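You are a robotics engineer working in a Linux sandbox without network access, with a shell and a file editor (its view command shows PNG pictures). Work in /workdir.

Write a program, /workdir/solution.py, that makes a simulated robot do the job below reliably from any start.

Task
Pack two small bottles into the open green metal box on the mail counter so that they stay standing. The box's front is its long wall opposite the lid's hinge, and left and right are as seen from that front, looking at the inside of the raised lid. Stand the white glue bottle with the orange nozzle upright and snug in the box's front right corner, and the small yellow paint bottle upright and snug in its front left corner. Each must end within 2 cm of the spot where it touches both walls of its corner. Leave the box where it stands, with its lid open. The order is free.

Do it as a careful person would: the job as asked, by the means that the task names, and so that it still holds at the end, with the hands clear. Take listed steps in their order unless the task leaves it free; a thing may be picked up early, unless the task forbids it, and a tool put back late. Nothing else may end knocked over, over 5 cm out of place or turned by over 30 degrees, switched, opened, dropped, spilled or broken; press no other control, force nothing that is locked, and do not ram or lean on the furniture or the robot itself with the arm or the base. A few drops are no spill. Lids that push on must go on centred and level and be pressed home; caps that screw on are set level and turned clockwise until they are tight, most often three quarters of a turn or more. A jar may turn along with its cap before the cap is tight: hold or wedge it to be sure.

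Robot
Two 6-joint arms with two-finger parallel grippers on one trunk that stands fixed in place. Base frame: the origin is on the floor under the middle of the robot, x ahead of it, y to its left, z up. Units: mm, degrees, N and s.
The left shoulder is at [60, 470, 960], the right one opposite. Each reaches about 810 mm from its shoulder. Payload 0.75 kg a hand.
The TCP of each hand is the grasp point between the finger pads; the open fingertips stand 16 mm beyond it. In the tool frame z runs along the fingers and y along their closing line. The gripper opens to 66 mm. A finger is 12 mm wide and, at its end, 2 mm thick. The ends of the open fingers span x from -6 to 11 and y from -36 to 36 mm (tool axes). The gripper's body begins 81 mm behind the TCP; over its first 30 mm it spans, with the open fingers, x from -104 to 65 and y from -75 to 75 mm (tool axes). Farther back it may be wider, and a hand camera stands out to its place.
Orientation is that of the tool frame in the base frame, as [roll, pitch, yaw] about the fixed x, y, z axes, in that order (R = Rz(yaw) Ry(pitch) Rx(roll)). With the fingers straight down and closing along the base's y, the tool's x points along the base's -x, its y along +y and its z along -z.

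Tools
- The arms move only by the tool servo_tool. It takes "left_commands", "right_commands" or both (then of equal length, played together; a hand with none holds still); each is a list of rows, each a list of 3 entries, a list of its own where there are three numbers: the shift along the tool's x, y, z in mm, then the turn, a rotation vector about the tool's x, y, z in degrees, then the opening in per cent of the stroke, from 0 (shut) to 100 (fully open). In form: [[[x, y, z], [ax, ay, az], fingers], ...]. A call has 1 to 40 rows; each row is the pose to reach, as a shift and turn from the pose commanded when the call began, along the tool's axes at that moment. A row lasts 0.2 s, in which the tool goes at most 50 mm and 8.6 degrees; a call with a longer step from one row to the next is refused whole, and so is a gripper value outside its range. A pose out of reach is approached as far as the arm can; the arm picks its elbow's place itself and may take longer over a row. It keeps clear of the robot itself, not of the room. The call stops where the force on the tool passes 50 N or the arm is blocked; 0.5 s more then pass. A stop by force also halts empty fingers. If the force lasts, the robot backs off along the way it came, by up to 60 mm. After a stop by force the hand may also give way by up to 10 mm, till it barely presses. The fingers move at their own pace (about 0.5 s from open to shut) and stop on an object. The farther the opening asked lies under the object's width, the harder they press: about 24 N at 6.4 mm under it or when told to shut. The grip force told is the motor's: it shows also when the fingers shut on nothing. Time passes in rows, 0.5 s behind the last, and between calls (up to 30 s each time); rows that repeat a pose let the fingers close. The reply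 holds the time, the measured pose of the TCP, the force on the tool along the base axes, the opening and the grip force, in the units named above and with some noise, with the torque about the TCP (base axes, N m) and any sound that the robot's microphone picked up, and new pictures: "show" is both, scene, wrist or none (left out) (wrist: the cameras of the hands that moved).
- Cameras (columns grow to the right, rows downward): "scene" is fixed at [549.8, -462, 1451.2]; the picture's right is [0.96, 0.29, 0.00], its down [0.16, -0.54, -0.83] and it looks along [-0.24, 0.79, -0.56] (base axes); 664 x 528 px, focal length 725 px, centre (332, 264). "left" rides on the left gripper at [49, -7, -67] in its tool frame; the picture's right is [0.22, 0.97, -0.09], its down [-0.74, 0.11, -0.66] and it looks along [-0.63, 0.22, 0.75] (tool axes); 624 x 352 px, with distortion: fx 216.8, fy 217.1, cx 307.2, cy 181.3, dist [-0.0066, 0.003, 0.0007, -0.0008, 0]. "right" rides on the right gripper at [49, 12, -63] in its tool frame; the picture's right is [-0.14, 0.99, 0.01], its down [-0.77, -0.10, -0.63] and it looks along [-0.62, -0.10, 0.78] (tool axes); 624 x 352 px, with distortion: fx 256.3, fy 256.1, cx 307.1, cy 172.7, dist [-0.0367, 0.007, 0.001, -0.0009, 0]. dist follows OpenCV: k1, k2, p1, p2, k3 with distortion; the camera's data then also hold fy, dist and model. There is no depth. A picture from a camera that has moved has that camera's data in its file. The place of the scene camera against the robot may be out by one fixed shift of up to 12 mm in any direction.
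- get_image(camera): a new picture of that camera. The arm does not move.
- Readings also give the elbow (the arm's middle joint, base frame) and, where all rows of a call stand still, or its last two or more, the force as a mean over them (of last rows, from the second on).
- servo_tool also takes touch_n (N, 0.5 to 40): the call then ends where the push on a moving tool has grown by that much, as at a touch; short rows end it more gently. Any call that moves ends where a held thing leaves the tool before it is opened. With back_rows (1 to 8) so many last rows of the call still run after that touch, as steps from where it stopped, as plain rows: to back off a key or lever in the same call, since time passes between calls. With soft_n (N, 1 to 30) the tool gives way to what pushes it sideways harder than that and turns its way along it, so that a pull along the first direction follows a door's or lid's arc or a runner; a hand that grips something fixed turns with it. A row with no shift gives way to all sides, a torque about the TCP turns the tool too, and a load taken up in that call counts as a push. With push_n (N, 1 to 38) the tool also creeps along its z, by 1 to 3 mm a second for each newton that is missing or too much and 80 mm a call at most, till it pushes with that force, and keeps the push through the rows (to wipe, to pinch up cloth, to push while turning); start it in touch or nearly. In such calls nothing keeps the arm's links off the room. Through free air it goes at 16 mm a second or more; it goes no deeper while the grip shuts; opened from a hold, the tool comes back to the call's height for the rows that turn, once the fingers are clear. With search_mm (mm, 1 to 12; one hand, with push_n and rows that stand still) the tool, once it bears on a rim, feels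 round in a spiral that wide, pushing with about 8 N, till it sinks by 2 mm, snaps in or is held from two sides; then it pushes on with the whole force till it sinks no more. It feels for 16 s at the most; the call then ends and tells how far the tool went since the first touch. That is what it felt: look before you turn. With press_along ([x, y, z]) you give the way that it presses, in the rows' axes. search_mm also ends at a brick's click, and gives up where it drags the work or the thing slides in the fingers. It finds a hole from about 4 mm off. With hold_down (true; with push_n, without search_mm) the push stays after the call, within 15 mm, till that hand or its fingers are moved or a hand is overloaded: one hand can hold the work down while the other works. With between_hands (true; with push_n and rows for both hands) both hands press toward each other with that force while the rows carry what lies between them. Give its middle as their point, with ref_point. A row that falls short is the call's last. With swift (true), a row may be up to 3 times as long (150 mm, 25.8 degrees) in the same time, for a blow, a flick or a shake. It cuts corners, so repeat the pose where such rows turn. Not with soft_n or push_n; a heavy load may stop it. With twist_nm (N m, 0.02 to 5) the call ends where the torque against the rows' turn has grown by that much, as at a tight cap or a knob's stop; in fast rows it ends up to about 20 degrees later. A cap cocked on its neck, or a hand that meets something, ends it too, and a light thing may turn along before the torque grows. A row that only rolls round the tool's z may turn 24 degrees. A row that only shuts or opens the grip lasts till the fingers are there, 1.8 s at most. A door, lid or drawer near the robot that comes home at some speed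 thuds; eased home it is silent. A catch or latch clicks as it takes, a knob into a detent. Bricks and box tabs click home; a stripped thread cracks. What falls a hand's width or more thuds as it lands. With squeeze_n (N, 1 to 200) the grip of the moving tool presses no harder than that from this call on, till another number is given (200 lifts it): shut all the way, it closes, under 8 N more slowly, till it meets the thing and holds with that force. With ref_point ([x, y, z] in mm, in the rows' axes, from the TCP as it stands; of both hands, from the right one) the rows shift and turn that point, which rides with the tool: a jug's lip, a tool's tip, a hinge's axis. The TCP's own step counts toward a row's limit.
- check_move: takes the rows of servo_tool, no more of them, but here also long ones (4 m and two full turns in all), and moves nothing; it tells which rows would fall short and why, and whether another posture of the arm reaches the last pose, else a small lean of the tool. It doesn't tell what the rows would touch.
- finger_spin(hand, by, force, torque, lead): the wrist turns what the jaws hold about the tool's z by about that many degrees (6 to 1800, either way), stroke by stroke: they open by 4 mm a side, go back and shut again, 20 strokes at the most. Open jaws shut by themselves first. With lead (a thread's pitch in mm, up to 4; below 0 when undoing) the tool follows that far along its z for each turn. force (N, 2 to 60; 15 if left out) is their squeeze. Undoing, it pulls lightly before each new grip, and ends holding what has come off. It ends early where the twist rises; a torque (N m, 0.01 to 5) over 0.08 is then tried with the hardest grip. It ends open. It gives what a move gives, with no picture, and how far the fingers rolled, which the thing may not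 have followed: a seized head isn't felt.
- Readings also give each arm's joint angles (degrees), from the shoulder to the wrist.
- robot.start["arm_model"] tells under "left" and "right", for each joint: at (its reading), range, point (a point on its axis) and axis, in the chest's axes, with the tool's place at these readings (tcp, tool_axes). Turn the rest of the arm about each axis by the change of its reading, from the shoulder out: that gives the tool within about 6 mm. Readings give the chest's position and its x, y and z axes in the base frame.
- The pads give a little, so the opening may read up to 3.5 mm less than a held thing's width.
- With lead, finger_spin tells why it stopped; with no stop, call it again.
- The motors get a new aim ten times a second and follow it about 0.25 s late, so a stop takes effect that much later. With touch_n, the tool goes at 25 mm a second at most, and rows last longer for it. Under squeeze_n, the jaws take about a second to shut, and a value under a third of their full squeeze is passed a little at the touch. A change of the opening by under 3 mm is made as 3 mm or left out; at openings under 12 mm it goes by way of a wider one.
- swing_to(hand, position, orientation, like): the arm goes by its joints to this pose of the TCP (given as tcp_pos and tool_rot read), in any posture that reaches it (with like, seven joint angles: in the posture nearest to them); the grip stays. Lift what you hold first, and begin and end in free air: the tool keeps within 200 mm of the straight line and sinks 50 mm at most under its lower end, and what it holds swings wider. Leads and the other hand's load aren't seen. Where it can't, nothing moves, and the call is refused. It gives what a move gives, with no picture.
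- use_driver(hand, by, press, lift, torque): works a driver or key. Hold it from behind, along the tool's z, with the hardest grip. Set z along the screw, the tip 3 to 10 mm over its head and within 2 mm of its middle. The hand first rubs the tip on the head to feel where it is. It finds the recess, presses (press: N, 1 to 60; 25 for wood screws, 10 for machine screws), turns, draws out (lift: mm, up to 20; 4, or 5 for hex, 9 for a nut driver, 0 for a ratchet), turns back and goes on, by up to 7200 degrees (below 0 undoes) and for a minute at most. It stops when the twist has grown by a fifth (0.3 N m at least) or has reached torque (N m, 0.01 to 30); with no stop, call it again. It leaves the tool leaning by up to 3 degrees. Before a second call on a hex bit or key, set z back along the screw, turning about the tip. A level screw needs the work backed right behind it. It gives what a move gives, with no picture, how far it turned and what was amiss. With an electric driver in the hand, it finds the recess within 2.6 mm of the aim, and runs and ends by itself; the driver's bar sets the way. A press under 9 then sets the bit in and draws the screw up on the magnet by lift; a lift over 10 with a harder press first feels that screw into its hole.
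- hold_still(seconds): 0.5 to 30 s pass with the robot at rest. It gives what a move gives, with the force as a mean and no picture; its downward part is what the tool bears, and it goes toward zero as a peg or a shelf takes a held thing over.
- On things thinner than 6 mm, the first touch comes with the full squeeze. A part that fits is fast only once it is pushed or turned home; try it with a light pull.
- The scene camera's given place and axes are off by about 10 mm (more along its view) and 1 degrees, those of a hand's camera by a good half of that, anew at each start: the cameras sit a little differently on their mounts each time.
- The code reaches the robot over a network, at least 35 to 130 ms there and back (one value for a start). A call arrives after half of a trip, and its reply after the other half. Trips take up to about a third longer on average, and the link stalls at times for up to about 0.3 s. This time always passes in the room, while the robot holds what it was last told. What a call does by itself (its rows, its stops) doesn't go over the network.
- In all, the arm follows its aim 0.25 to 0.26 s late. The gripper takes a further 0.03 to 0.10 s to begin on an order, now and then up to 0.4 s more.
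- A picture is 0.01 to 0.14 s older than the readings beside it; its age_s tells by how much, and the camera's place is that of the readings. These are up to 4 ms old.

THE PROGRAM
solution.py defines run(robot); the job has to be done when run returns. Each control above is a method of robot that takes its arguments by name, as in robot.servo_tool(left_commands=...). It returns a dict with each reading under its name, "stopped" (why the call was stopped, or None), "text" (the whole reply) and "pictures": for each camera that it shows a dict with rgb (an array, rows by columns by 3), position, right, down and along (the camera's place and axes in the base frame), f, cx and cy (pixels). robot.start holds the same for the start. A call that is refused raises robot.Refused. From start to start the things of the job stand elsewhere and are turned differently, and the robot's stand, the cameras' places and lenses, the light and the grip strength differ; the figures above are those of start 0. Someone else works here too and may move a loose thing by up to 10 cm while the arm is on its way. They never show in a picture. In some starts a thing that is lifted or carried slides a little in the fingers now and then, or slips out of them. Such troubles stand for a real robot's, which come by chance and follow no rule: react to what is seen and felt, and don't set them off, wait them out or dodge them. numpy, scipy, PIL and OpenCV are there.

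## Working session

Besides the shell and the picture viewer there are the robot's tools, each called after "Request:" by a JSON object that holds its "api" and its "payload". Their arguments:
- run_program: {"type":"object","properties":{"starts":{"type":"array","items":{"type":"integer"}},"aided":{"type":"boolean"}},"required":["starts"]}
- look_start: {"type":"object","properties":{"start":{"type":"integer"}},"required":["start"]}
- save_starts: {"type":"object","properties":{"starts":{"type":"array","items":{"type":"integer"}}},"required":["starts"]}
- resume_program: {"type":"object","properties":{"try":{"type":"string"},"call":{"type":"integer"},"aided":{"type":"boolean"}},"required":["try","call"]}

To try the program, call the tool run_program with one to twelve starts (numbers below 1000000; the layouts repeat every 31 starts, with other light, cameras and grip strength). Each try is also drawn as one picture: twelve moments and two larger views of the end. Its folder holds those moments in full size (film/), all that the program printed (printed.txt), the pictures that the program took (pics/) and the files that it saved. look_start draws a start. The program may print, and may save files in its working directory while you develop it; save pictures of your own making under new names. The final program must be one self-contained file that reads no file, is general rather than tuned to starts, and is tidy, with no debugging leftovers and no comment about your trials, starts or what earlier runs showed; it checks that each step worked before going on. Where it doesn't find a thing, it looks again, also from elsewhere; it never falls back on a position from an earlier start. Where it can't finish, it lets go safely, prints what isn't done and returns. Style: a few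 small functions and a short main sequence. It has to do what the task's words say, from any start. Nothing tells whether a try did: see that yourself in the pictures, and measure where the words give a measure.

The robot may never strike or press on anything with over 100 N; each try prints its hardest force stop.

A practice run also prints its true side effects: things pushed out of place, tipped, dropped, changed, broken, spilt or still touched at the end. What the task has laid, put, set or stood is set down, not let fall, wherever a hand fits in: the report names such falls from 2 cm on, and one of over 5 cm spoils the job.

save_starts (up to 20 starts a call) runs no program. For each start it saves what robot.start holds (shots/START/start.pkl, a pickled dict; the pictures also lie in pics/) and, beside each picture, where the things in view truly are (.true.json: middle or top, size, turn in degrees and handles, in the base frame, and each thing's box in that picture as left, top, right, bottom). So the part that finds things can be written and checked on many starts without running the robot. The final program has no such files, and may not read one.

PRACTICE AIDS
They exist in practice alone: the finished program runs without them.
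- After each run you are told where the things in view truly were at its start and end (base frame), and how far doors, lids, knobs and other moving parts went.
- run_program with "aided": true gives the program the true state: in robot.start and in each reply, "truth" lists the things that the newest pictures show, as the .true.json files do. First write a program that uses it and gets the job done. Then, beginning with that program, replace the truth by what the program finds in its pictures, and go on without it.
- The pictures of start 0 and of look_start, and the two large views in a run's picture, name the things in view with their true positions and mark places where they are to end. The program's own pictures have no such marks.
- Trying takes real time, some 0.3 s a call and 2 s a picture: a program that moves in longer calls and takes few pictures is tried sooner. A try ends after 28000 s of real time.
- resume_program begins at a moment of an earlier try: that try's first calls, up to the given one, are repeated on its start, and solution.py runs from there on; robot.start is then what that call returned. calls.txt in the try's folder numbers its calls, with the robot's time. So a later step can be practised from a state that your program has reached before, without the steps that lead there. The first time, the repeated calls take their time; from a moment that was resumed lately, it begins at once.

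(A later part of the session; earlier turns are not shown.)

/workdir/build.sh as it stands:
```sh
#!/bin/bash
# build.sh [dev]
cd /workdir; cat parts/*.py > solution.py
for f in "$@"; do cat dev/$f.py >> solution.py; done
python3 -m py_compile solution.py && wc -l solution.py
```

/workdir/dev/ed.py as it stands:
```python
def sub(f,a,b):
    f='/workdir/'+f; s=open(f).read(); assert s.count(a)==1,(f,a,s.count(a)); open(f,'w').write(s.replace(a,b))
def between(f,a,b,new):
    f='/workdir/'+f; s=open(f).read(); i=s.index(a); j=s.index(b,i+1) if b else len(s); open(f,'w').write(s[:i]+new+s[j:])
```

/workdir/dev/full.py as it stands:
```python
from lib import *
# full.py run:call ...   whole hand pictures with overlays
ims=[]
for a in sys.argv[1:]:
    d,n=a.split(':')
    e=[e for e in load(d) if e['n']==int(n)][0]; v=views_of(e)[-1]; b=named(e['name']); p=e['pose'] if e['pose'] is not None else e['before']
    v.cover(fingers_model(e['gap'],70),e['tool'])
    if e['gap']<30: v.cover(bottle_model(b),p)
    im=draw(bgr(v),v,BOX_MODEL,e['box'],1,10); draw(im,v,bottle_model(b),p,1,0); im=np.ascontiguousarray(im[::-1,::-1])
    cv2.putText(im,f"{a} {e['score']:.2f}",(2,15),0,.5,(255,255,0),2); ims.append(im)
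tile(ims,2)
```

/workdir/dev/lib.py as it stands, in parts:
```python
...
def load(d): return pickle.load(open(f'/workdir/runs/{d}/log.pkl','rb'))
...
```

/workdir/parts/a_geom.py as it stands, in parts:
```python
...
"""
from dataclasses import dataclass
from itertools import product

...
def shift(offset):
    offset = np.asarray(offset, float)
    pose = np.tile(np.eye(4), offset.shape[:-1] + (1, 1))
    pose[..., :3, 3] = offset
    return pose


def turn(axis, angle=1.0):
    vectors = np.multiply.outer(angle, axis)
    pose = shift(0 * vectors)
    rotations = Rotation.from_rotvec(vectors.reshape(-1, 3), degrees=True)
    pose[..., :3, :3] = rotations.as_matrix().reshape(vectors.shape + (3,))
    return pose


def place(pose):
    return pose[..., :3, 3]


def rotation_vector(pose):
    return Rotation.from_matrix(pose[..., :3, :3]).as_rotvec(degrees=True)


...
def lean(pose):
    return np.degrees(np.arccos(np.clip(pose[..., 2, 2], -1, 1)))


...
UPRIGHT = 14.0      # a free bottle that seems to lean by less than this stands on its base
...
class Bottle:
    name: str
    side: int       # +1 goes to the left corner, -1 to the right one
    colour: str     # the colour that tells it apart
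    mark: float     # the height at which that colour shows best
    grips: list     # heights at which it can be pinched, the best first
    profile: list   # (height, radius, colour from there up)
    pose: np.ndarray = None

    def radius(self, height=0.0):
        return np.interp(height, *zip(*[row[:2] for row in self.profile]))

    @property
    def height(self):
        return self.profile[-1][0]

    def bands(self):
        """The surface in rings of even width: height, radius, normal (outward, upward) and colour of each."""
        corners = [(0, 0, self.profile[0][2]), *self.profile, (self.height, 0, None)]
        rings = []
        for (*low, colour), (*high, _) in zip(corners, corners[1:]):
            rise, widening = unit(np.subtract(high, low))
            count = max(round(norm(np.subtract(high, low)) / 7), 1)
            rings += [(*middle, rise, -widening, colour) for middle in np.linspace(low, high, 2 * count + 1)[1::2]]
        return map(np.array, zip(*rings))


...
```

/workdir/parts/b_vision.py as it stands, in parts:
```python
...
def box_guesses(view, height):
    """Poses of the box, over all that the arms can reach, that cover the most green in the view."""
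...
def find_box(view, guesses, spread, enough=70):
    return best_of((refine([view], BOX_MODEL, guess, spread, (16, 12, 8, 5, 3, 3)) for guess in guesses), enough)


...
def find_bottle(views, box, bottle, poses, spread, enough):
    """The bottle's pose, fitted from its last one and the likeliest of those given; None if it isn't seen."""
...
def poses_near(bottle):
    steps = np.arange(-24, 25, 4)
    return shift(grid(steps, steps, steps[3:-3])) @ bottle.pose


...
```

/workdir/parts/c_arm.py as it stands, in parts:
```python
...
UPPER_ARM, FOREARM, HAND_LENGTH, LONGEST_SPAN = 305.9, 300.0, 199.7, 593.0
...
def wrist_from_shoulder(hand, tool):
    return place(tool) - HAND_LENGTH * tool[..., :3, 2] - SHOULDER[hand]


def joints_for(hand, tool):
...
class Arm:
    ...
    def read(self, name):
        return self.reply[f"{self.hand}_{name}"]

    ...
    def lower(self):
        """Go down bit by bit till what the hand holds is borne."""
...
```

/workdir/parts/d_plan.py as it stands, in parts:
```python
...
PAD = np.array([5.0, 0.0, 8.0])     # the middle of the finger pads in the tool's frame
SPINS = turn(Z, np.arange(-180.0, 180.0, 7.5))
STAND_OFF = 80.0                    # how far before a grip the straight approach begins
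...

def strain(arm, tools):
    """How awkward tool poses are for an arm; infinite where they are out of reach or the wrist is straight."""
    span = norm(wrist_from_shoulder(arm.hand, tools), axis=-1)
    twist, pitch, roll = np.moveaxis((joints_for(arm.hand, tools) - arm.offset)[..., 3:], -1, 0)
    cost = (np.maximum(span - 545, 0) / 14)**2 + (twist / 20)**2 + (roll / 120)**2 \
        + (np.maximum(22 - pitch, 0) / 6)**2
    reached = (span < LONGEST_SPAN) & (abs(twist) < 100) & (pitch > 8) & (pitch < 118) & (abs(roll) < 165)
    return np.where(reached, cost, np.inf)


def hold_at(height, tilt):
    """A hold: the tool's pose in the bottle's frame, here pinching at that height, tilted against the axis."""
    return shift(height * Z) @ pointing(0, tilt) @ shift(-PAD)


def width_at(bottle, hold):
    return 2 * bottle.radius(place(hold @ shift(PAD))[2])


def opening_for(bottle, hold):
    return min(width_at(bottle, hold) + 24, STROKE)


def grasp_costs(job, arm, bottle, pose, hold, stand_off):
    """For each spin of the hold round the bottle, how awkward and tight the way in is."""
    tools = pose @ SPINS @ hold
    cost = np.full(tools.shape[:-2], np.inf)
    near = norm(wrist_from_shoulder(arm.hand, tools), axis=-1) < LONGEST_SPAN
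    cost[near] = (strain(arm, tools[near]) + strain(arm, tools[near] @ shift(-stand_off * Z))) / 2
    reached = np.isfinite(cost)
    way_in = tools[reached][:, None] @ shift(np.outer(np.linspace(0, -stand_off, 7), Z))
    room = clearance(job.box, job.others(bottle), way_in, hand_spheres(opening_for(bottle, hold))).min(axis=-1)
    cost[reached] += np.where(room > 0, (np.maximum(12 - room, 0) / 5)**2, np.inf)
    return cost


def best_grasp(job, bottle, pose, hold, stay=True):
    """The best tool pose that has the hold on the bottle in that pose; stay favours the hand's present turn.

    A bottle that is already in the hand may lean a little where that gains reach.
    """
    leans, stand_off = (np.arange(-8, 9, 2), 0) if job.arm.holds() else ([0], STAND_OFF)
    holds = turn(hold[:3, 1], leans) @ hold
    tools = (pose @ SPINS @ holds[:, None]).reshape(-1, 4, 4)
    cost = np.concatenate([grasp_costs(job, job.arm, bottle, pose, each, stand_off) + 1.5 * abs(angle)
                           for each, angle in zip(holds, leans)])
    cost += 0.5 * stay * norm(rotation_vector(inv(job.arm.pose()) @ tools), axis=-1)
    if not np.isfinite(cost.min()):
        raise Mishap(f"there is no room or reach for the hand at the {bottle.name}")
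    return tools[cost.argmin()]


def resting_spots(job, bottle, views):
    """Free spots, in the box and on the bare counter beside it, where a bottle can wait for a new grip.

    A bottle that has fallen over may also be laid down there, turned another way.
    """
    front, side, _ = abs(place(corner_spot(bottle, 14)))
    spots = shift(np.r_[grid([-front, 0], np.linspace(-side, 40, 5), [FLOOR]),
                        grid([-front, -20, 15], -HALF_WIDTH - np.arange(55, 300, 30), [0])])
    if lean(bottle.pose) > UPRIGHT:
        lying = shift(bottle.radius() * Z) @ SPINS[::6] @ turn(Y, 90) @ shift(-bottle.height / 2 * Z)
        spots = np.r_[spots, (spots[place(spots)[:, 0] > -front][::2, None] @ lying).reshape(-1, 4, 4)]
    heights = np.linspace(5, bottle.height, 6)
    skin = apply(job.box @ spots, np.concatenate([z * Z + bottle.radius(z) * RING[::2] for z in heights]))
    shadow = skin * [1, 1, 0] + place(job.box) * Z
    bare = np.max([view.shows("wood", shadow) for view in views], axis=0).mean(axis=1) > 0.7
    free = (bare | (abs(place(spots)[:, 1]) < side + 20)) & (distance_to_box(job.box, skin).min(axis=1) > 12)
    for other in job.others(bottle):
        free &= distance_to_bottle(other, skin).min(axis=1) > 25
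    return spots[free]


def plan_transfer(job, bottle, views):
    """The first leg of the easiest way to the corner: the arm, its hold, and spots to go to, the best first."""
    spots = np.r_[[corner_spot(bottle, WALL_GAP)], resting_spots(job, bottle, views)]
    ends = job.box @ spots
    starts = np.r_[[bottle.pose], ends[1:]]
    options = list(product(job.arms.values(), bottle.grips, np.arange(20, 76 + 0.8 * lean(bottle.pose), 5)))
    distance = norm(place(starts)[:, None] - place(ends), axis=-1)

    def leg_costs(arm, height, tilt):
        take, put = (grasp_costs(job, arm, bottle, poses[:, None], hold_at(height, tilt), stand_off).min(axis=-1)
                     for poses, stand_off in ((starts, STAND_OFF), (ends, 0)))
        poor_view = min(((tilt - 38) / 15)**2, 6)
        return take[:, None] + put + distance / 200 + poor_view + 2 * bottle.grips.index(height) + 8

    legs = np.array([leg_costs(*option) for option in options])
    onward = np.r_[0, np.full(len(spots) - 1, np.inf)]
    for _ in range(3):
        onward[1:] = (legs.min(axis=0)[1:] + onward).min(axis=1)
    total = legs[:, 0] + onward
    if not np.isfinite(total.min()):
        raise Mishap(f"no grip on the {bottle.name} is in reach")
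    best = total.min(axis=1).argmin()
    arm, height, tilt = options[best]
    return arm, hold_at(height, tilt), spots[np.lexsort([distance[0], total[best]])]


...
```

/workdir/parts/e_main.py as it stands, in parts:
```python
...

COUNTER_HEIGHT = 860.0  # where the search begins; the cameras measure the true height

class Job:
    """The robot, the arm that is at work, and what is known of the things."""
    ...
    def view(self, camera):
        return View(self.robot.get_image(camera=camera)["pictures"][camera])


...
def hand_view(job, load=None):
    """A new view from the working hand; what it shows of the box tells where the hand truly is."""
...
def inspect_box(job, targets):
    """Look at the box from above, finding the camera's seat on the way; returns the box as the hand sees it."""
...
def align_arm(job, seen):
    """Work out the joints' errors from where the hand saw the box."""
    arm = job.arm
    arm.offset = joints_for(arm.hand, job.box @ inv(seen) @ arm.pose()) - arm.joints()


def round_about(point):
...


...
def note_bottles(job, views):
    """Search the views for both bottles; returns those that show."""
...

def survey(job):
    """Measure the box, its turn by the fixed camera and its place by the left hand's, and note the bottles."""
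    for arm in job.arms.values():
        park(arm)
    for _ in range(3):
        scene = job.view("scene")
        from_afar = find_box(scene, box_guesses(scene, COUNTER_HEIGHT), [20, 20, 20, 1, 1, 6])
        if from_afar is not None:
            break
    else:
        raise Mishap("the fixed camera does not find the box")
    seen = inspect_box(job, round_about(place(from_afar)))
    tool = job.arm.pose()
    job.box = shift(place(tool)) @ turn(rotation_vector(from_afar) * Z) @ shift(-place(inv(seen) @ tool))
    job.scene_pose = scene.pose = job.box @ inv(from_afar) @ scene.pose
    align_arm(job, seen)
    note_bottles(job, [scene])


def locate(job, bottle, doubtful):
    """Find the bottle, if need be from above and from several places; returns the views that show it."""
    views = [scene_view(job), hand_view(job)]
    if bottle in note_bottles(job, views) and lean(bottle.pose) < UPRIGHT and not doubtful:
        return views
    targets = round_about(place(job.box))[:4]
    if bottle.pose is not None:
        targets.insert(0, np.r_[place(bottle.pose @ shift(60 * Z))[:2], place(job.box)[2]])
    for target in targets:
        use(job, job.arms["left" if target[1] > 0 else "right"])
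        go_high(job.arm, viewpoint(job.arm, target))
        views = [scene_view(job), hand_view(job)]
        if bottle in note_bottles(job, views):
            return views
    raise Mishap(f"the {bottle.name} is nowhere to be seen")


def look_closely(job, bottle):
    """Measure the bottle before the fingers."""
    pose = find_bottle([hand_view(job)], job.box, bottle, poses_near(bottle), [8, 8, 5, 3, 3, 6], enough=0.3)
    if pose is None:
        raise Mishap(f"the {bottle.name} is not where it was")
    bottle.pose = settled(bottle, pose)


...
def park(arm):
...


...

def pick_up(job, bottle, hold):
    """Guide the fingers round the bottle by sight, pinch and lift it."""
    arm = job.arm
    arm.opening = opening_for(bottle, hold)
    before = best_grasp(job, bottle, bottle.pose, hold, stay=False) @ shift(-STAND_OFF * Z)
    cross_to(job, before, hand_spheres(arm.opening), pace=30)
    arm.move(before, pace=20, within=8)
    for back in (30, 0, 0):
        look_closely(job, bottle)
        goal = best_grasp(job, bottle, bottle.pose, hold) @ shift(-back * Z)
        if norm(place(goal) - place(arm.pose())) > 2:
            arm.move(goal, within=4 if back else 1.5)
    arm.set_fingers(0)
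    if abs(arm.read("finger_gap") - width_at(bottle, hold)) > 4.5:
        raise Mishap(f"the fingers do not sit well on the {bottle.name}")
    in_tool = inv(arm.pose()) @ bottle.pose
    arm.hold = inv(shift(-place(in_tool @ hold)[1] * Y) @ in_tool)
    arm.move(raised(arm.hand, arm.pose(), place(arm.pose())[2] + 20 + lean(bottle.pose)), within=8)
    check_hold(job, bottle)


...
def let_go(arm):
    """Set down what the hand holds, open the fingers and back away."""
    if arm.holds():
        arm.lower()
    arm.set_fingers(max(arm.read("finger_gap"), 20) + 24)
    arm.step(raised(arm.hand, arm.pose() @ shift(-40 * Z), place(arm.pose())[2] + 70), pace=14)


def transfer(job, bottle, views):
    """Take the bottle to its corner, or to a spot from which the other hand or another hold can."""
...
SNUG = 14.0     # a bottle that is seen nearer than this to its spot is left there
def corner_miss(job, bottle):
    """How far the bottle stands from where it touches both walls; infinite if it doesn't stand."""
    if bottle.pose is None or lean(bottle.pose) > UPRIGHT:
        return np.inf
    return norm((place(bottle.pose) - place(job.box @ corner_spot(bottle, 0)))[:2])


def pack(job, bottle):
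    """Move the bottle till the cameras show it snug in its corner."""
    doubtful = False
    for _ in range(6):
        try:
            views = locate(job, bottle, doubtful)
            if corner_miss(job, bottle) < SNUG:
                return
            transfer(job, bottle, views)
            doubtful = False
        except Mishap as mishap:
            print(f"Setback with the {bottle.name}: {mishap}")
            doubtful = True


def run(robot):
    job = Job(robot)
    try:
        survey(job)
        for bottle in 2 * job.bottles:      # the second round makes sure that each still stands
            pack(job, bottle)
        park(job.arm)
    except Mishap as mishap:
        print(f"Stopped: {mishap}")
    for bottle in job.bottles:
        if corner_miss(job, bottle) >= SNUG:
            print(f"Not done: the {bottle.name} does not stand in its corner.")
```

```bash
cd /workdir && sed -n '/c174 /,/c241 /p' runs/010_start116/out.txt | cut -c1-200 | head -40; cd dev; python3 - <<'E'
from lib import *
L=load('010_start116'); print([(e['n'],e['name'][0]) for e in L if 170<e['n']<245])
E
```

```text
 266.4 c174   fingers 0 gap 2.2 at [65 -166 131] q [-27 -34 46 -71 26 46]
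 266.4 c174 MISHAP in carry forced
 266.4 c174 MISHAP in check_hold the glue bottle has left the fingers
 268.9 c176   fingers 44 gap 44.4 at [64 -167 132] q [-27 -34 46 -72 26 46]
 271.8 c179    see paint [-65 100 1] L1 0.98 2 err[-2 4 -2]tilt0
 271.8 c179    see glue  [40 -279 28] L90 1.84 2 err[1 -2 2]tilt89
 277.4 c183    see paint [-64 100 1] L0 1.16 2 err[-2 4 -2]tilt0
 277.4 c183    see glue  [40 -279 29] L91 2.84 2 err[1 -2 3]tilt89
 277.4 c183 miss glue bottle inf
 277.4 c183 PLAN glue bottle right pad[0 0 25] tilt135 to [-20 -455 26]
 294.7 c187     step 30 [-2 -3 -19] F [-20 -14 -1]
 295.9 c188     step 30 [-1 -1 -14] F [-1 -1 -7]
 297.9 c191    see glue  [38 -278 27] L89 0.63 1 err[0 -2 2]tilt89
 302.8 c195    see glue  [40 -278 26] L89 0.36 1 err[1 -1 1]tilt89
 307.3 c199    see glue  NONE 0.25 1
 307.3 c199 MISHAP in look_closely the glue bottle is not where it was
 307.3 c201    see paint [-64 100 1] L0 1.14 2 err[-2 4 -2]tilt0
 307.3 c201    see glue  [40 -277 27] L91 1.75 2 err[1 -0 0]tilt89
 312.9 c202     step 30 [1 -0 -11] F [-3 0 -10]
 318.1 c207    see paint [-64 100 1] L0 1.15 2 err[-2 4 -2]tilt0
 318.1 c207    see glue  [40 -279 29] L90 2.87 2 err[1 -2 3]tilt89
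 318.1 c207 miss glue bottle inf
 318.1 c207 PLAN glue bottle right pad[0 0 25] tilt135 to [-20 -275 26]
 335.2 c211     step 30 [-1 -5 -19] F [-19 -13 1]
 338.4 c215    see glue  [39 -277 26] L89 0.65 1 err[1 -0 1]tilt89
 342.2 c218    see glue  [40 -277 25] L89 0.30 1 err[1 0 1]tilt89
 346.5 c222    see glue  NONE 0.22 1
 346.5 c222 MISHAP in look_closely the glue bottle is not where it was
 346.5 c224    see paint [-64 100 1] L0 1.12 2 err[-2 4 -2]tilt0
 346.5 c224    see glue  [40 -277 27] L91 1.76 2 err[1 -0 0]tilt89
 357.1 c230    see paint [-64 100 1] L0 1.14 2 err[-2 4 -2]tilt0
 357.1 c230    see glue  [51 -283 29] L90 2.96 2 err[2 -2 3]tilt89
 357.1 c230 miss glue bottle inf
 357.1 c230 PLAN glue bottle right pad[0 0 25] tilt135 to [-20 -455 26]
 374.0 c234     step 30 [2 -4 -19] F [-21 -16 -0]
 375.3 c235     step 30 [-1 -1 -21] F [16 10 -4]
 377.5 c238    see glue  [49 -281 26] L89 0.65 1 err[1 -0 2]tilt89
 381.3 c241    see glue  NONE 0.29 1
[(179, 'p'), (179, 'g'), (183, 'p'), (183, 'g'), (191, 'g'), (195, 'g'), (199, 'g'), (201, 'p'), (201, 'g'), (207, 'p'), (207, 'g'), (215, 'g'), (218, 'g'), (222, 'g'), (224, 'p'), (224, 'g'), (230, 'p'), (230, 'g'), (238, 'g'), (241, 'g'), (243, 'p'), (243, 'g')]
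```

```bash
cd /workdir/dev; python3 full.py 010_start116:191 010_start116:195 010_start116:199 010_start116:241 010_start115:59 010_start113:419
```

```text
(no output)
```

View /workdir/dev/v.png

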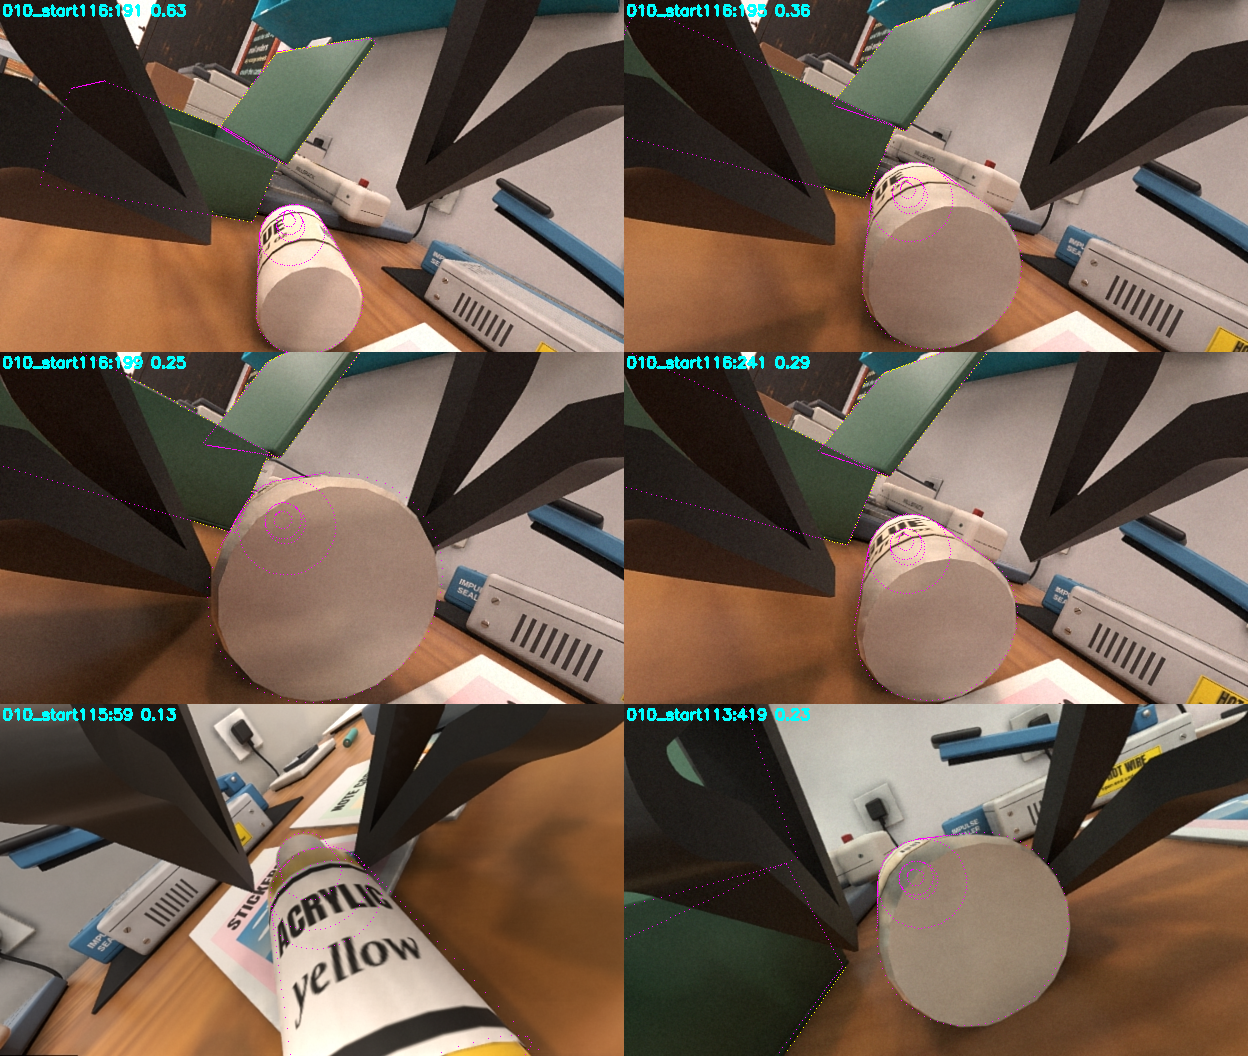

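```bash
cd /workdir && sed -n '/c84 /,/c120 /p' runs/010_start114/out.txt | grep -v "see glue" | cut -c1-200 | head -24; echo; sed -n '/c65 /,/c85 /p' runs/010_start115/out.txt | grep -v "see glue" | cut -c1-200 | head -20; echo;  sed -n '/c43 /,/c113 /p' runs/010_start118/out.txt | grep -v "see glue" | cut -c1-200 | head -50
```

```text
 115.2 c84    see paint [14 -419 19] L89 1.69 2 err[-4 -5 3]tilt89
 115.2 c84 miss paint bottle inf
 115.2 c84 PLAN paint bottle right pad[0 0 90] tilt55 to [-51 -86 2]
 127.8 c88    see paint [18 -417 22] L89 0.62 1 err[0 -4 6]tilt89
 130.3 c90    see paint [17 -417 21] L88 0.77 1 err[-1 -4 6]tilt89
 133.2 c93    see paint [16 -417 21] L88 0.71 1 err[-1 -4 6]tilt89
 135.9 c95   fingers 0 gap 22.2 at [-46 -354 23] q [40 -37 56 -31 75 -82]
 138.7 c96 STOP stopped in row 9 (right hand): the held thing left the tool; the commanded pose is now the measured one
 138.7 c96 MISHAP in pick_up stopped in row 9 (right hand): the held thing left the tool; the commanded pose is now the measured one
 141.0 c98   fingers 44 gap 44.4 at [-45 -355 76] q [40 -39 51 -30 82 -86]
 143.5 c101    see paint [22 -413 22] L89 1.57 2 err[1 -4 6]tilt89
 149.5 c105    see paint [18 -414 22] L89 1.69 2 err[-3 -5 6]tilt89
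 149.5 c105 miss paint bottle inf
 149.5 c105 PLAN paint bottle right pad[0 0 90] tilt55 to [-51 -86 2]
 161.7 c109    see paint [19 -413 23] L89 0.71 1 err[-2 -4 7]tilt89
 164.1 c111    see paint [19 -413 21] L88 0.74 1 err[-2 -4 6]tilt89
 166.2 c113    see paint [19 -413 21] L88 0.70 1 err[-2 -4 6]tilt89
 168.9 c115   fingers 0 gap 21.6 at [-44 -350 22] q [40 -36 54 -31 76 -82]
 172.7 c117    see paint [20 -411 110] L80 0.49 1 err[0 -3 -1]tilt89
 172.7 c117   hold pad[1 -0 89] tilt47 gap 21.6 off [1.0 -0.7 1.2 -3.5 -0.2 5.6]
 182.9 c119     step 18 [0 -1 10] F [-4 -4 2]
 183.9 c122    see paint [-54 -88 132] L5 0.70 1 err[-4 -5 4]tilt5
 183.9 c122   hold pad[-0 -0 90] tilt55 gap 22.2 off [1.0 -0.7 1.2 -3.5 -0.2 5.6]
 187.6 c126    see paint [-48 -79 79] L3 0.77 1 err[-6 -4 4]tilt3

  90.7 c65    see paint [-15 -316 19] L90 1.18 2 err[4 -0 -1]tilt86
  90.7 c65 miss paint bottle inf
  90.7 c65 PLAN paint bottle right pad[0 0 90] tilt110 to [-20 -336 17]
 103.8 c70    see paint [-18 -314 34] L86 0.74 1 err[-0 -0 17]tilt86
 107.0 c73    see paint [-18 -316 32] L87 0.43 1 err[1 -1 15]tilt86
 111.1 c77    see paint [-20 -312 31] L84 0.30 1 err[-2 2 17]tilt86
 117.1 c82   fingers 0 gap 22.2 at [54 -358 39] q [35 -30 44 -20 42 85]
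 119.6 c83 STOP stopped in row 8 (right hand): the held thing left the tool; the commanded pose is now the measured one
 119.6 c83 MISHAP in pick_up stopped in row 8 (right hand): the held thing left the tool; the commanded pose is now the measured one
 121.9 c85   fingers 44 gap 44.4 at [51 -359 76] q [35 -33 40 -18 49 83]

  58.5 c43    see paint [0 -353 18] L89 2.44 2 err[1 -3 1]tilt89
  58.5 c43 miss paint bottle inf
  58.5 c43 PLAN paint bottle right pad[0 0 90] tilt115 to [-20 -336 17]
  70.4 c47    see paint [2 -356 23] L89 0.65 1 err[3 -6 6]tilt89
  72.7 c49    see paint [3 -356 23] L89 0.60 1 err[3 -6 6]tilt89
  76.5 c53    see paint [2 -354 20] L90 0.50 1 err[2 -5 3]tilt89
  83.5 c58   fingers 0 gap 22.4 at [24 -266 21] q [24 -20 22 13 57 -70]
  86.7 c59 STOP stopped in row 11 (right hand): the held thing left the tool; the commanded pose is now the measured one
  86.7 c59 MISHAP in pick_up stopped in row 11 (right hand): the held thing left the tool; the commanded pose is now the measured one
  90.1 c61   fingers 44 gap 44.0 at [15 -269 80] q [24 -31 34 15 51 -73]
  92.7 c64    see paint [-6 -353 18] L90 1.49 2 err[1 -4 1]tilt89
  99.4 c68    see paint [-6 -352 17] L88 2.38 2 err[1 -3 1]tilt89
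  99.4 c68 miss paint bottle inf
  99.4 c68 PLAN paint bottle right pad[0 0 90] tilt105 to [-20 -336 17]
 112.0 c72    see paint [-4 -357 24] L89 0.65 1 err[3 -8 7]tilt89
 114.5 c74    see paint [-4 -356 21] L89 0.60 1 err[3 -6 4]tilt89
 118.3 c78    see paint [-3 -352 18] L89 0.60 1 err[3 -3 1]tilt89
 118.3 c78 MISHAP in best_grasp there is no room or reach for the hand at the paint bottle
 118.3 c80    see paint [-6 -353 19] L89 1.87 2 err[2 -4 2]tilt89
 124.1 c81     step 30 [3 1 -14] F [-1 -1 -10]
 125.8 c84    see paint [-6 -353 19] L88 2.81 2 err[1 -4 3]tilt89
 125.8 c84 miss paint bottle inf
 125.8 c84 PLAN paint bottle right pad[0 0 90] tilt100 to [15 -420 17]
 138.0 c89    see paint [-6 -352 20] L89 0.64 1 err[1 -3 3]tilt89
 140.5 c91    see paint [-4 -353 20] L90 0.59 1 err[3 -4 2]tilt89
 140.5 c91 MISHAP in best_grasp there is no room or reach for the hand at the paint bottle
 140.5 c93    see paint [-6 -353 21] L90 2.19 2 err[2 -4 3]tilt89
 147.4 c97    see paint [-6 -353 20] L89 2.78 2 err[1 -4 4]tilt89
 147.4 c97 miss paint bottle inf
 147.4 c97 PLAN paint bottle right pad[0 0 90] tilt90 to [15 -350 17]
 158.2 c101    see paint [-6 -351 20] L90 0.62 1 err[1 -2 2]tilt89
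 158.2 c101 MISHAP in best_grasp there is no room or reach for the hand at the paint bottle
 158.2 c103    see paint [-6 -352 18] L89 2.13 2 err[1 -3 1]tilt89
 164.5 c107    see paint [-6 -352 18] L88 2.69 2 err[1 -4 2]tilt89
 164.5 c107 miss paint bottle inf
 164.5 c107 PLAN paint bottle right pad[0 0 90] tilt95 to [15 -420 17]
 175.5 c111    see paint [-5 -351 18] L89 0.60 1 err[2 -2 1]tilt89
 175.5 c111 MISHAP in best_grasp there is no room or reach for the hand at the paint bottle
 175.5 c113    see paint [-6 -352 17] L88 2.31 2 err[1 -3 1]tilt89
```

```bash
cd /workdir && cp -r parts old/parts3 && cat dev/ed.py && cat > dev/z.py <<'E'
from ed import *
sub('a_geom','from dataclasses import dataclass\n','from dataclasses import dataclass, field\n')
sub('a_geom','''    pose: np.ndarray = None
''','''    pose: np.ndarray = None
    packed: bool = False
    failed: list = field(default_factory=list)  # the grips (arm, height, tilt) that did not get it up
''')
between('d_plan','def strain(','def hold_at(','''def strain(arm, tools, slack=0.0):
    """How awkward tool poses are for an arm; infinite where they are out of reach or the wrist is straight."""
    span = norm(wrist_from_shoulder(arm.hand, tools), axis=-1)
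    twist, pitch, roll = np.moveaxis((joints_for(arm.hand, tools) - arm.offset)[..., 3:], -1, 0)
    cost = (np.maximum(span - 545, 0) / 14)**2 + (twist / 20)**2 + (roll / 120)**2 \\
        + (np.maximum(22 - pitch, 0) / 6)**2
    reached = (span < LONGEST_SPAN + slack) & (abs(twist) < 100) & (pitch > 8) & (pitch < 118) & (abs(roll) < 165)
    return np.where(reached, cost, np.inf)


''')
E
sed -n 1,20p dev/t_plan.py; sed -n 1,40p dev/t_lying.py
```

```text
def sub(f,a,b):
    f='/workdir/'+f; s=open(f).read(); assert s.count(a)==1,(f,a,s.count(a)); open(f,'w').write(s.replace(a,b))
def between(f,a,b,new):
    f='/workdir/'+f; s=open(f).read(); i=s.index(a); j=s.index(b,i+1) if b else len(s); open(f,'w').write(s[:i]+new+s[j:])
from lib import *
class R: start={}
class V:
    def shows(s,c,p): return np.ones(p.shape[:-1])
for s in SHOTS:
    d,T=shot(s)
    if not T or (s>30 and s!=46): continue
    job=Job(R); job.box=tbox(T); print(s,place(job.box).round(),end=' ')
    if any(TN[b.name] not in T for b in job.bottles): print(); continue
    for b in job.bottles: b.pose=shift(np.array(T[TN[b.name]]['centre'])-b.height/2*Z)
    v=View(d['pictures']['scene']); v.pose=job.box@inv(find_box(v,box_guesses(v,860)[:6],[20,20,20,1,1,6]))@v.pose
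    for b in job.bottles[::int(sys.argv[1])]:
        for k in range(3):
            t0=time.time()
            try: h,hold,spot=plan_transfer(job,b,[v]); spot=spot[0]
            except Mishap: print('FAIL',end=' '); break
            c=[grasp_costs(job,h,b,p,hold,o) for p,o in ((b.pose,STAND_OFF),(job.box@spot,0))]; h=h.hand; q=[joints_for(h,(p@SPINS@hold)[k.argmin()]) for p,k in zip((b.pose,job.box@spot),c)]; q0=joints_for(h,tool_for(h,q[0])@shift(-STAND_OFF*Z))
            print(f'| {b.name[0]}{h[0]} h{place(hold@shift(PAD))[2]:.0f} t{180-lean(hold):.0f} tw{q0[3]:.0f},{q[1][3]:.0f} s{max(norm(wrist_from_shoulder(h,tool_for(h,x))) for x in q):.0f} p{q0[4]:.0f},{q[1][4]:.0f}',end=' '); b.pose=job.box@spot
            if corner_miss(job,b)<10: break
            print(place(spot)[:2].astype(int),end='')
from lib import *
class R: start={}
class V:
    def shows(s,c,p): return np.ones(p.shape[:-1])
rng=np.random.default_rng(int(sys.argv[1])); res={}; tt=0
for s in range(31):
    d,T=shot(s)
    if not T or any(n not in T for n in TN.values()): continue
    for bi in (0,1):
      for where in ('out','in'):
        job=Job(R); job.box=tbox(T)
        for b in job.bottles: b.pose=shift(np.array(T[TN[b.name]]['centre'])-b.height/2*Z)
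        if bi: job.bottles[0].pose=job.box@corner_spot(job.bottles[0],5)
        b=job.bottles[bi]; p0=place(inv(job.box)@b.pose); hs=np.linspace(b.radius(),b.height,12)
        while True:
            if where=='out': c=p0+rng.uniform()**2*(np.array([-45,-160,0])-p0)
            else: c=np.array([-45,rng.uniform(-80,80 if bi==0 else -60),FLOOR])
            c=c+np.r_[rng.normal(0,20,2),b.radius()]
            P=shift(c)@turn(Z,rng.uniform(0,360))@turn(Y,90); pts=apply(P,np.outer(np.r_[0,hs],Z))
            if (distance_to_box(np.eye(4),pts)-b.radius(np.r_[0,hs])).min()<0 or pts[3,0]<-85: continue
            if (where=='in')!=(abs(pts[5,1])<120 and abs(pts[5,0])<85): continue
            if min(distance_to_bottle(o,apply(job.box,pts)).min() for o in job.others(b))<b.radius(): continue
            break
        b.pose=job.box@P; log=''; ok=False
        for k in range(4):
            t0=time.time()
            try: a,hold,spots=plan_transfer(job,b,[V()])
            except Mishap: break
            tt=max(tt,time.time()-t0)
            c=[grasp_costs(job,a,b,p,hold,o).min() for p,o in ((b.pose,STAND_OFF),(job.box@spots[0],0))]
            log+=f' {a.hand[0]} h{place(hold@shift(PAD))[2]:.0f} t{180-lean(hold):.0f} c{c[0]:.0f},{c[1]:.0f} L{lean(spots[0]):.0f}|'; b.pose=job.box@spots[0]
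            if corner_miss(job,b)<10: ok=True; break
        res.setdefault((b.name,where),[]).append(k+1 if ok else 0)
        if len(sys.argv)>2 and (not ok or 'L90' in log): print(s,b.name[0],where,pts[5,:2].round(),f'dir{np.degrees(np.arctan2(P[1,2],P[0,2])):.0f}',log,'' if ok else 'FAIL')
for k,v in res.items(): print(k,'fail/1/2/3 legs',np.bincount(v))
print('slowest',tt)
```

```bash
cd /workdir && cat > dev/z.py <<'E'
from ed import *
A,B,C,D,M=['parts/'+x+'.py' for x in ('a_geom','b_vision','c_arm','d_plan','e_main')]
sub(A,'from dataclasses import dataclass\n','from dataclasses import dataclass, field\n')
sub(A,'''    pose: np.ndarray = None
''','''    pose: np.ndarray = None
    packed: bool = False
    failed: list = field(default_factory=list)      # (arm, hold) of the tries that did not get it up
''')
sub(D,'hold, stand_off):\n    """For each','hold, stand_off, least_room=0.0):\n    """For each')
sub(D,'np.where(room > 0,','np.where(room > least_room,')
between(D,'def best_grasp(','    cost += 0.5 * stay','''def best_grasp(job, bottle, pose, hold, stay=True):
    """The best tool pose that has the hold on the bottle in that pose; stay favours the hand's present turn.

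    The hold may be tilted a little where that gains reach.
    """
    leans, stand_off = np.arange(-8, 9, 2), 0 if job.arm.holds() else STAND_OFF
    holds = turn(hold[:3, 1], leans) @ hold if job.arm.holds() else hold @ shift(PAD) @ turn(Y, leans) @ shift(-PAD)
    tools = (pose @ SPINS @ holds[:, None]).reshape(-1, 4, 4)
    cost = np.concatenate([grasp_costs(job, job.arm, bottle, pose, each, stand_off, -2) + 1.5 * abs(angle)
                           for each, angle in zip(holds, leans)])
''')
between(D,'    def leg_costs(','    legs = np.array','''    def leg_costs(arm, height, tilt):
        hold = hold_at(height, tilt)
        take, put = (grasp_costs(job, arm, bottle, poses[:, None], hold, stand_off).min(axis=-1)
                     for poses, stand_off in ((starts, STAND_OFF), (ends, 0)))
        poor_view = min(((tilt - 38) / 15)**2, 6)
        failures = sum(other is arm and norm(place((tried - hold) @ shift(-100 * Z))) < 25 for other, tried in bottle.failed)
        return take[:, None] + put + distance / 200 + poor_view + 2 * bottle.grips.index(height) + failures**2 + 8

''')
sub(M,'''    """Measure the bottle before the fingers."""
    pose = find_bottle([hand_view(job)], job.box, bottle, poses_near(bottle), [8, 8, 5, 3, 3, 6], enough=0.3)
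''','''    """Measure the bottle before the fingers; one that lies may show no more than its base."""
    enough = 0.3 if lean(bottle.pose) < UPRIGHT else 0.1
    pose = find_bottle([hand_view(job)], job.box, bottle, poses_near(bottle), [8, 8, 5, 3, 3, 6], enough)
''')
sub(M,'    arm.opening = opening_for(bottle, hold)\n','    arm.opening, arm.hold = opening_for(bottle, hold), None\n')
sub(M,'if abs(arm.read("finger_gap") - width_at(bottle, hold)) > 4.5:','if not 0.8 < arm.read("finger_gap") / width_at(bottle, hold) < 1.2:')
sub(M,'place(in_tool @ hold)[1]','place(in_tool @ hold @ shift(PAD))[1]')
sub(M,'    if arm.holds():\n        arm.lower()','    if arm.holds() and arm.hold is not None:\n        arm.lower()')
sub(M,'''        pick_up(job, bottle, hold)
        for spot''','''        bottle.failed.append((arm, hold))
        pick_up(job, bottle, hold)
        bottle.failed.clear()
        for spot''')
between(M,'def survey(','def locate(','''def survey(job):
    """Measure the box, its turn by the fixed camera and its place by the left hand's, and note the bottles."""
    for arm in job.arms.values():
        park(arm)
    scene = job.view("scene")
    from_afar = find_box(scene, box_guesses(scene, COUNTER_HEIGHT), [20, 20, 20, 1, 1, 6])
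    seen = inspect_box(job, round_about(WITHIN_REACH if from_afar is None else place(from_afar)))
    tool, yaw = job.arm.pose(), rotation_vector(seen if from_afar is None else from_afar)[2]
    job.box = shift(place(tool)) @ turn(Z, yaw) @ shift(-place(inv(seen) @ tool))
    if from_afar is not None:
        scene.pose = job.box @ inv(from_afar) @ scene.pose
    job.scene_pose = scene.pose
    align_arm(job, seen)
    note_bottles(job, [scene])


''')
sub(M,'COUNTER_HEIGHT = 860.0  # where the search begins; the cameras measure the true height','WITHIN_REACH = np.array([550.0, 0.0, 860.0])    # where the search begins: ahead, at about a counter\'s height')
sub(M,'box_guesses(scene, COUNTER_HEIGHT)','box_guesses(scene, WITHIN_REACH[2])')
between(M,'def pack(',None,'''def pack(job, bottle):
    """Move the bottle till the cameras show it snug in its corner."""
    doubtful = bottle.packed = False
    for tries_left in range(7, -1, -1):
        try:
            views = locate(job, bottle, doubtful)
            bottle.packed = corner_miss(job, bottle) < SNUG
            if bottle.packed or not tries_left:
                return
            transfer(job, bottle, views)
            doubtful = False
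        except Mishap as mishap:
            print(f"Setback with the {bottle.name}: {mishap}")
            doubtful = True


def run(robot):
    job = Job(robot)
    try:
        survey(job)
        for bottle in 2 * job.bottles:      # the second round makes sure that each still stands
            pack(job, bottle)
        park(job.arm)
    except Mishap as mishap:
        print(f"Stopped: {mishap}")
    for bottle in job.bottles:
        if not bottle.packed:
            print(f"Not done: the {bottle.name} is not seen standing in its corner.")
''')
sub(M,'if bottle.pose is None or lean(bottle.pose) > UPRIGHT:\n        return np.inf','if lean(bottle.pose) > UPRIGHT:\n        return np.inf')
E
cd dev && python3 z.py && cd .. && ./build.sh spy && cd dev && (time python3 t_plan.py 1) 2>&1 | cut -c1-230
```

```text
1095 solution.py
0 [516. 300. 856.] | pl h90 t40 tw3,-10 s548 p43,19 | gl h108 t40 tw1,4 s543 p45,26 
1 [547. 221. 864.] | pr h90 t40 tw-0,4 s545 p38,41 [ -51 -205]| pl h90 t35 tw0,6 s538 p50,30 | gl h108 t45 tw5,-2 s557 p40,23 
2 [540. 233. 850.] | pr h90 t40 tw-2,4 s547 p37,39 [ -51 -205]| pl h90 t35 tw1,6 s524 p47,27 | gl h108 t45 tw-3,-1 s578 p41,20 
3 [602. 134. 862.] | pr h90 t40 tw-3,3 s534 p35,38 [ -51 -175]| pl h90 t45 tw4,10 s564 p37,19 | gr h108 t55 tw8,-5 s559 p15,26 
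4 [586.  86. 866.] | pr h90 t45 tw-1,0 s546 p27,35 [-51 -86]| pl h90 t45 tw-1,5 s546 p36,20 | gr h108 t45 tw-1,0 s549 p36,37 
5 [539. 235. 852.] | pr h90 t40 tw-1,2 s532 p38,37 [ -51 -235]| pl h90 t35 tw-2,-1 s553 p51,26 | gl h108 t45 tw4,7 s569 p39,20 
6 [565. 244. 868.] | pl h90 t55 tw10,-46 s565 p22,108 | gl h108 t45 tw2,3 s552 p39,24 
7 [608. 151. 864.] | pr h90 t45 tw-1,3 s542 p31,34 [ -51 -175]| pl h90 t45 tw-2,3 s573 p39,19 | gr h108 t60 tw19,-10 s564 p13,21 
8 [552. 235. 860.] | pr h90 t45 tw-3,-0 s537 p33,32 [ -51 -235]| pl h90 t40 tw-0,-9 s559 p45,21 | gl h108 t45 tw2,-5 s571 p41,23 
9 [573.  47. 850.] | pr h90 t45 tw-0,6 s548 p25,34 [-51 -23]| pl h90 t40 tw-5,-6 s537 p41,26 | gr h108 t45 tw1,0 s537 p35,30 
10 [561. 231. 856.] | pr h90 t45 tw1,4 s551 p31,34 [ -51 -205]| pl h90 t40 tw4,1 s536 p41,20 | gr h108 t55 tw-5,3 s575 p24,24 [ -42 -175]| gl h108 t40 tw1,4 s526 p42,31 
12 [534.  95. 852.] | pr h90 t40 tw-1,4 s533 p32,37 [-51 -86]| pl h90 t35 tw1,-6 s544 p50,30 | gr h108 t40 tw-4,4 s536 p40,40 
13 [569. 177. 864.] | pr h90 t40 tw-6,4 s547 p37,41 [ -51 -175]| pl h90 t40 tw-3,-5 s540 p43,24 | gl h108 t50 tw-2,-2 s578 p34,18 
14 [515. 250. 860.] | pr h90 t50 tw-4,-2 s545 p20,27 [ -51 -175]| pl h90 t35 tw-3,4 s494 p45,27 | gl h108 t40 tw-2,-3 s555 p47,28 
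16 [603. 139. 850.] | pr h90 t40 tw-1,-3 s538 p35,38 [ -51 -175]| pl h90 t45 tw-6,-8 s564 p36,17 | gr h108 t55 tw10,0 s561 p15,25 
17 [576. 285. 864.] | pl h90 t45 tw-1,8 s581 p40,14 | gl h108 t50 tw2,-9 s566 p32,15 
18 [549. 231. 858.] | pl h90 t55 tw9,-43 s560 p20,112 | gl h108 t45 tw4,6 s570 p40,22 
19 [533. 186. 866.] | pr h90 t40 tw1,-2 s537 p39,39 [ -51 -175]| pl h90 t35 tw-3,-5 s541 p51,30 | gl h108 t50 tw-3,-6 s559 p31,16 
20 [556. 179. 862.] | pr h90 t40 tw2,-4 s541 p35,40 [ -51 -175]| pl h90 t40 tw1,1 s534 p42,22 | gr h108 t55 tw-9,-1 s564 p17,27 
21 [621. 128. 852.] | pr h90 t40 tw-2,-4 s541 p34,39 [ -51 -175]| pl h90 t45 tw3,9 s578 p38,19 | gr h108 t55 tw11,-1 s565 p17,26 
22 [581. 243. 860.] | pr h90 t45 tw-3,-1 s545 p33,34 [ -51 -235]| pl h90 t40 tw-1,2 s551 p44,22 | gl h108 t50 tw5,-14 s583 p34,16 
23 [584. 225. 854.] | pr h90 t50 tw6,6 s545 p20,27 [ -51 -205]| pl h90 t40 tw1,-3 s552 p43,21 | gl h108 t55 tw5,-45 s585 p25,11 
24 [548. 207. 852.] | pr h90 t35 tw1,-3 s515 p46,41 [ -51 -265]| pl h90 t40 tw-1,3 s581 p47,20 | gl h108 t45 tw-3,8 s556 p38,22 
25 [625. 105. 858.] | pr h90 t55 tw1,5 s558 p13,24 [-51 -86]| pl h90 t45 tw5,-3 s570 p38,20 | gr h108 t55 tw1,5 s563 p23,26 
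27 [596. 214. 856.] | pr h90 t40 tw-0,0 s535 p41,36 [ -51 -265]| pl h90 t45 tw-0,0 s573 p38,15 | gl h108 t50 tw8,9 s558 p30,17 
28 [622.  93. 854.] | pr h90 t50 tw-11,5 s555 p18,29 [-51 -86]| pl h90 t45 tw-2,-1 s553 p35,21 | gr h108 t50 tw-4,5 s557 p27,32 
29 [594. 189. 858.] | pr h90 t35 tw-4,2 s525 p48,42 [ -51 -265]| pl h90 t45 tw2,10 s591 p41,16 | gl h108 t55 tw-4,-19 s587 p26,10 
30 [581. 137. 858.] | pr h90 t35 tw-4,-4 s517 p44,41 [ -51 -205]| pl h90 t45 tw-2,-8 s569 p38,17 | gr h108 t50 tw3,-4 s562 p24,33 
46 [557. 122. 852.] | pr h90 t45 tw0,-0 s549 p23,34 [-51 -86]| pl h90 t35 tw2,5 s536 p49,30 | gr h108 t45 tw-7,-0 s552 p33,37 
1.077289342880249

real	1m28.672s
user	1m26.328s
sys	0m2.455s
```

```bash
cd /workdir && cat > dev/z.py <<'E'
from ed import *
A,B,C,D,M=['parts/'+x+'.py' for x in ('a_geom','b_vision','c_arm','d_plan','e_main')]
between(D,'    leans, stand_off = np','    tools = (pose @ SPINS','''    pivot, stand_off = (np.zeros(3), 0) if job.arm.holds() else (place(hold @ shift(PAD)), STAND_OFF)
    leans = np.arange(-8, 9, 2)
    holds = shift(pivot) @ turn(hold[:3, 1], leans) @ shift(-pivot) @ hold
''')
E
cd dev && python3 z.py && cd .. && ./build.sh spy
```

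```text
1096 solution.py
```

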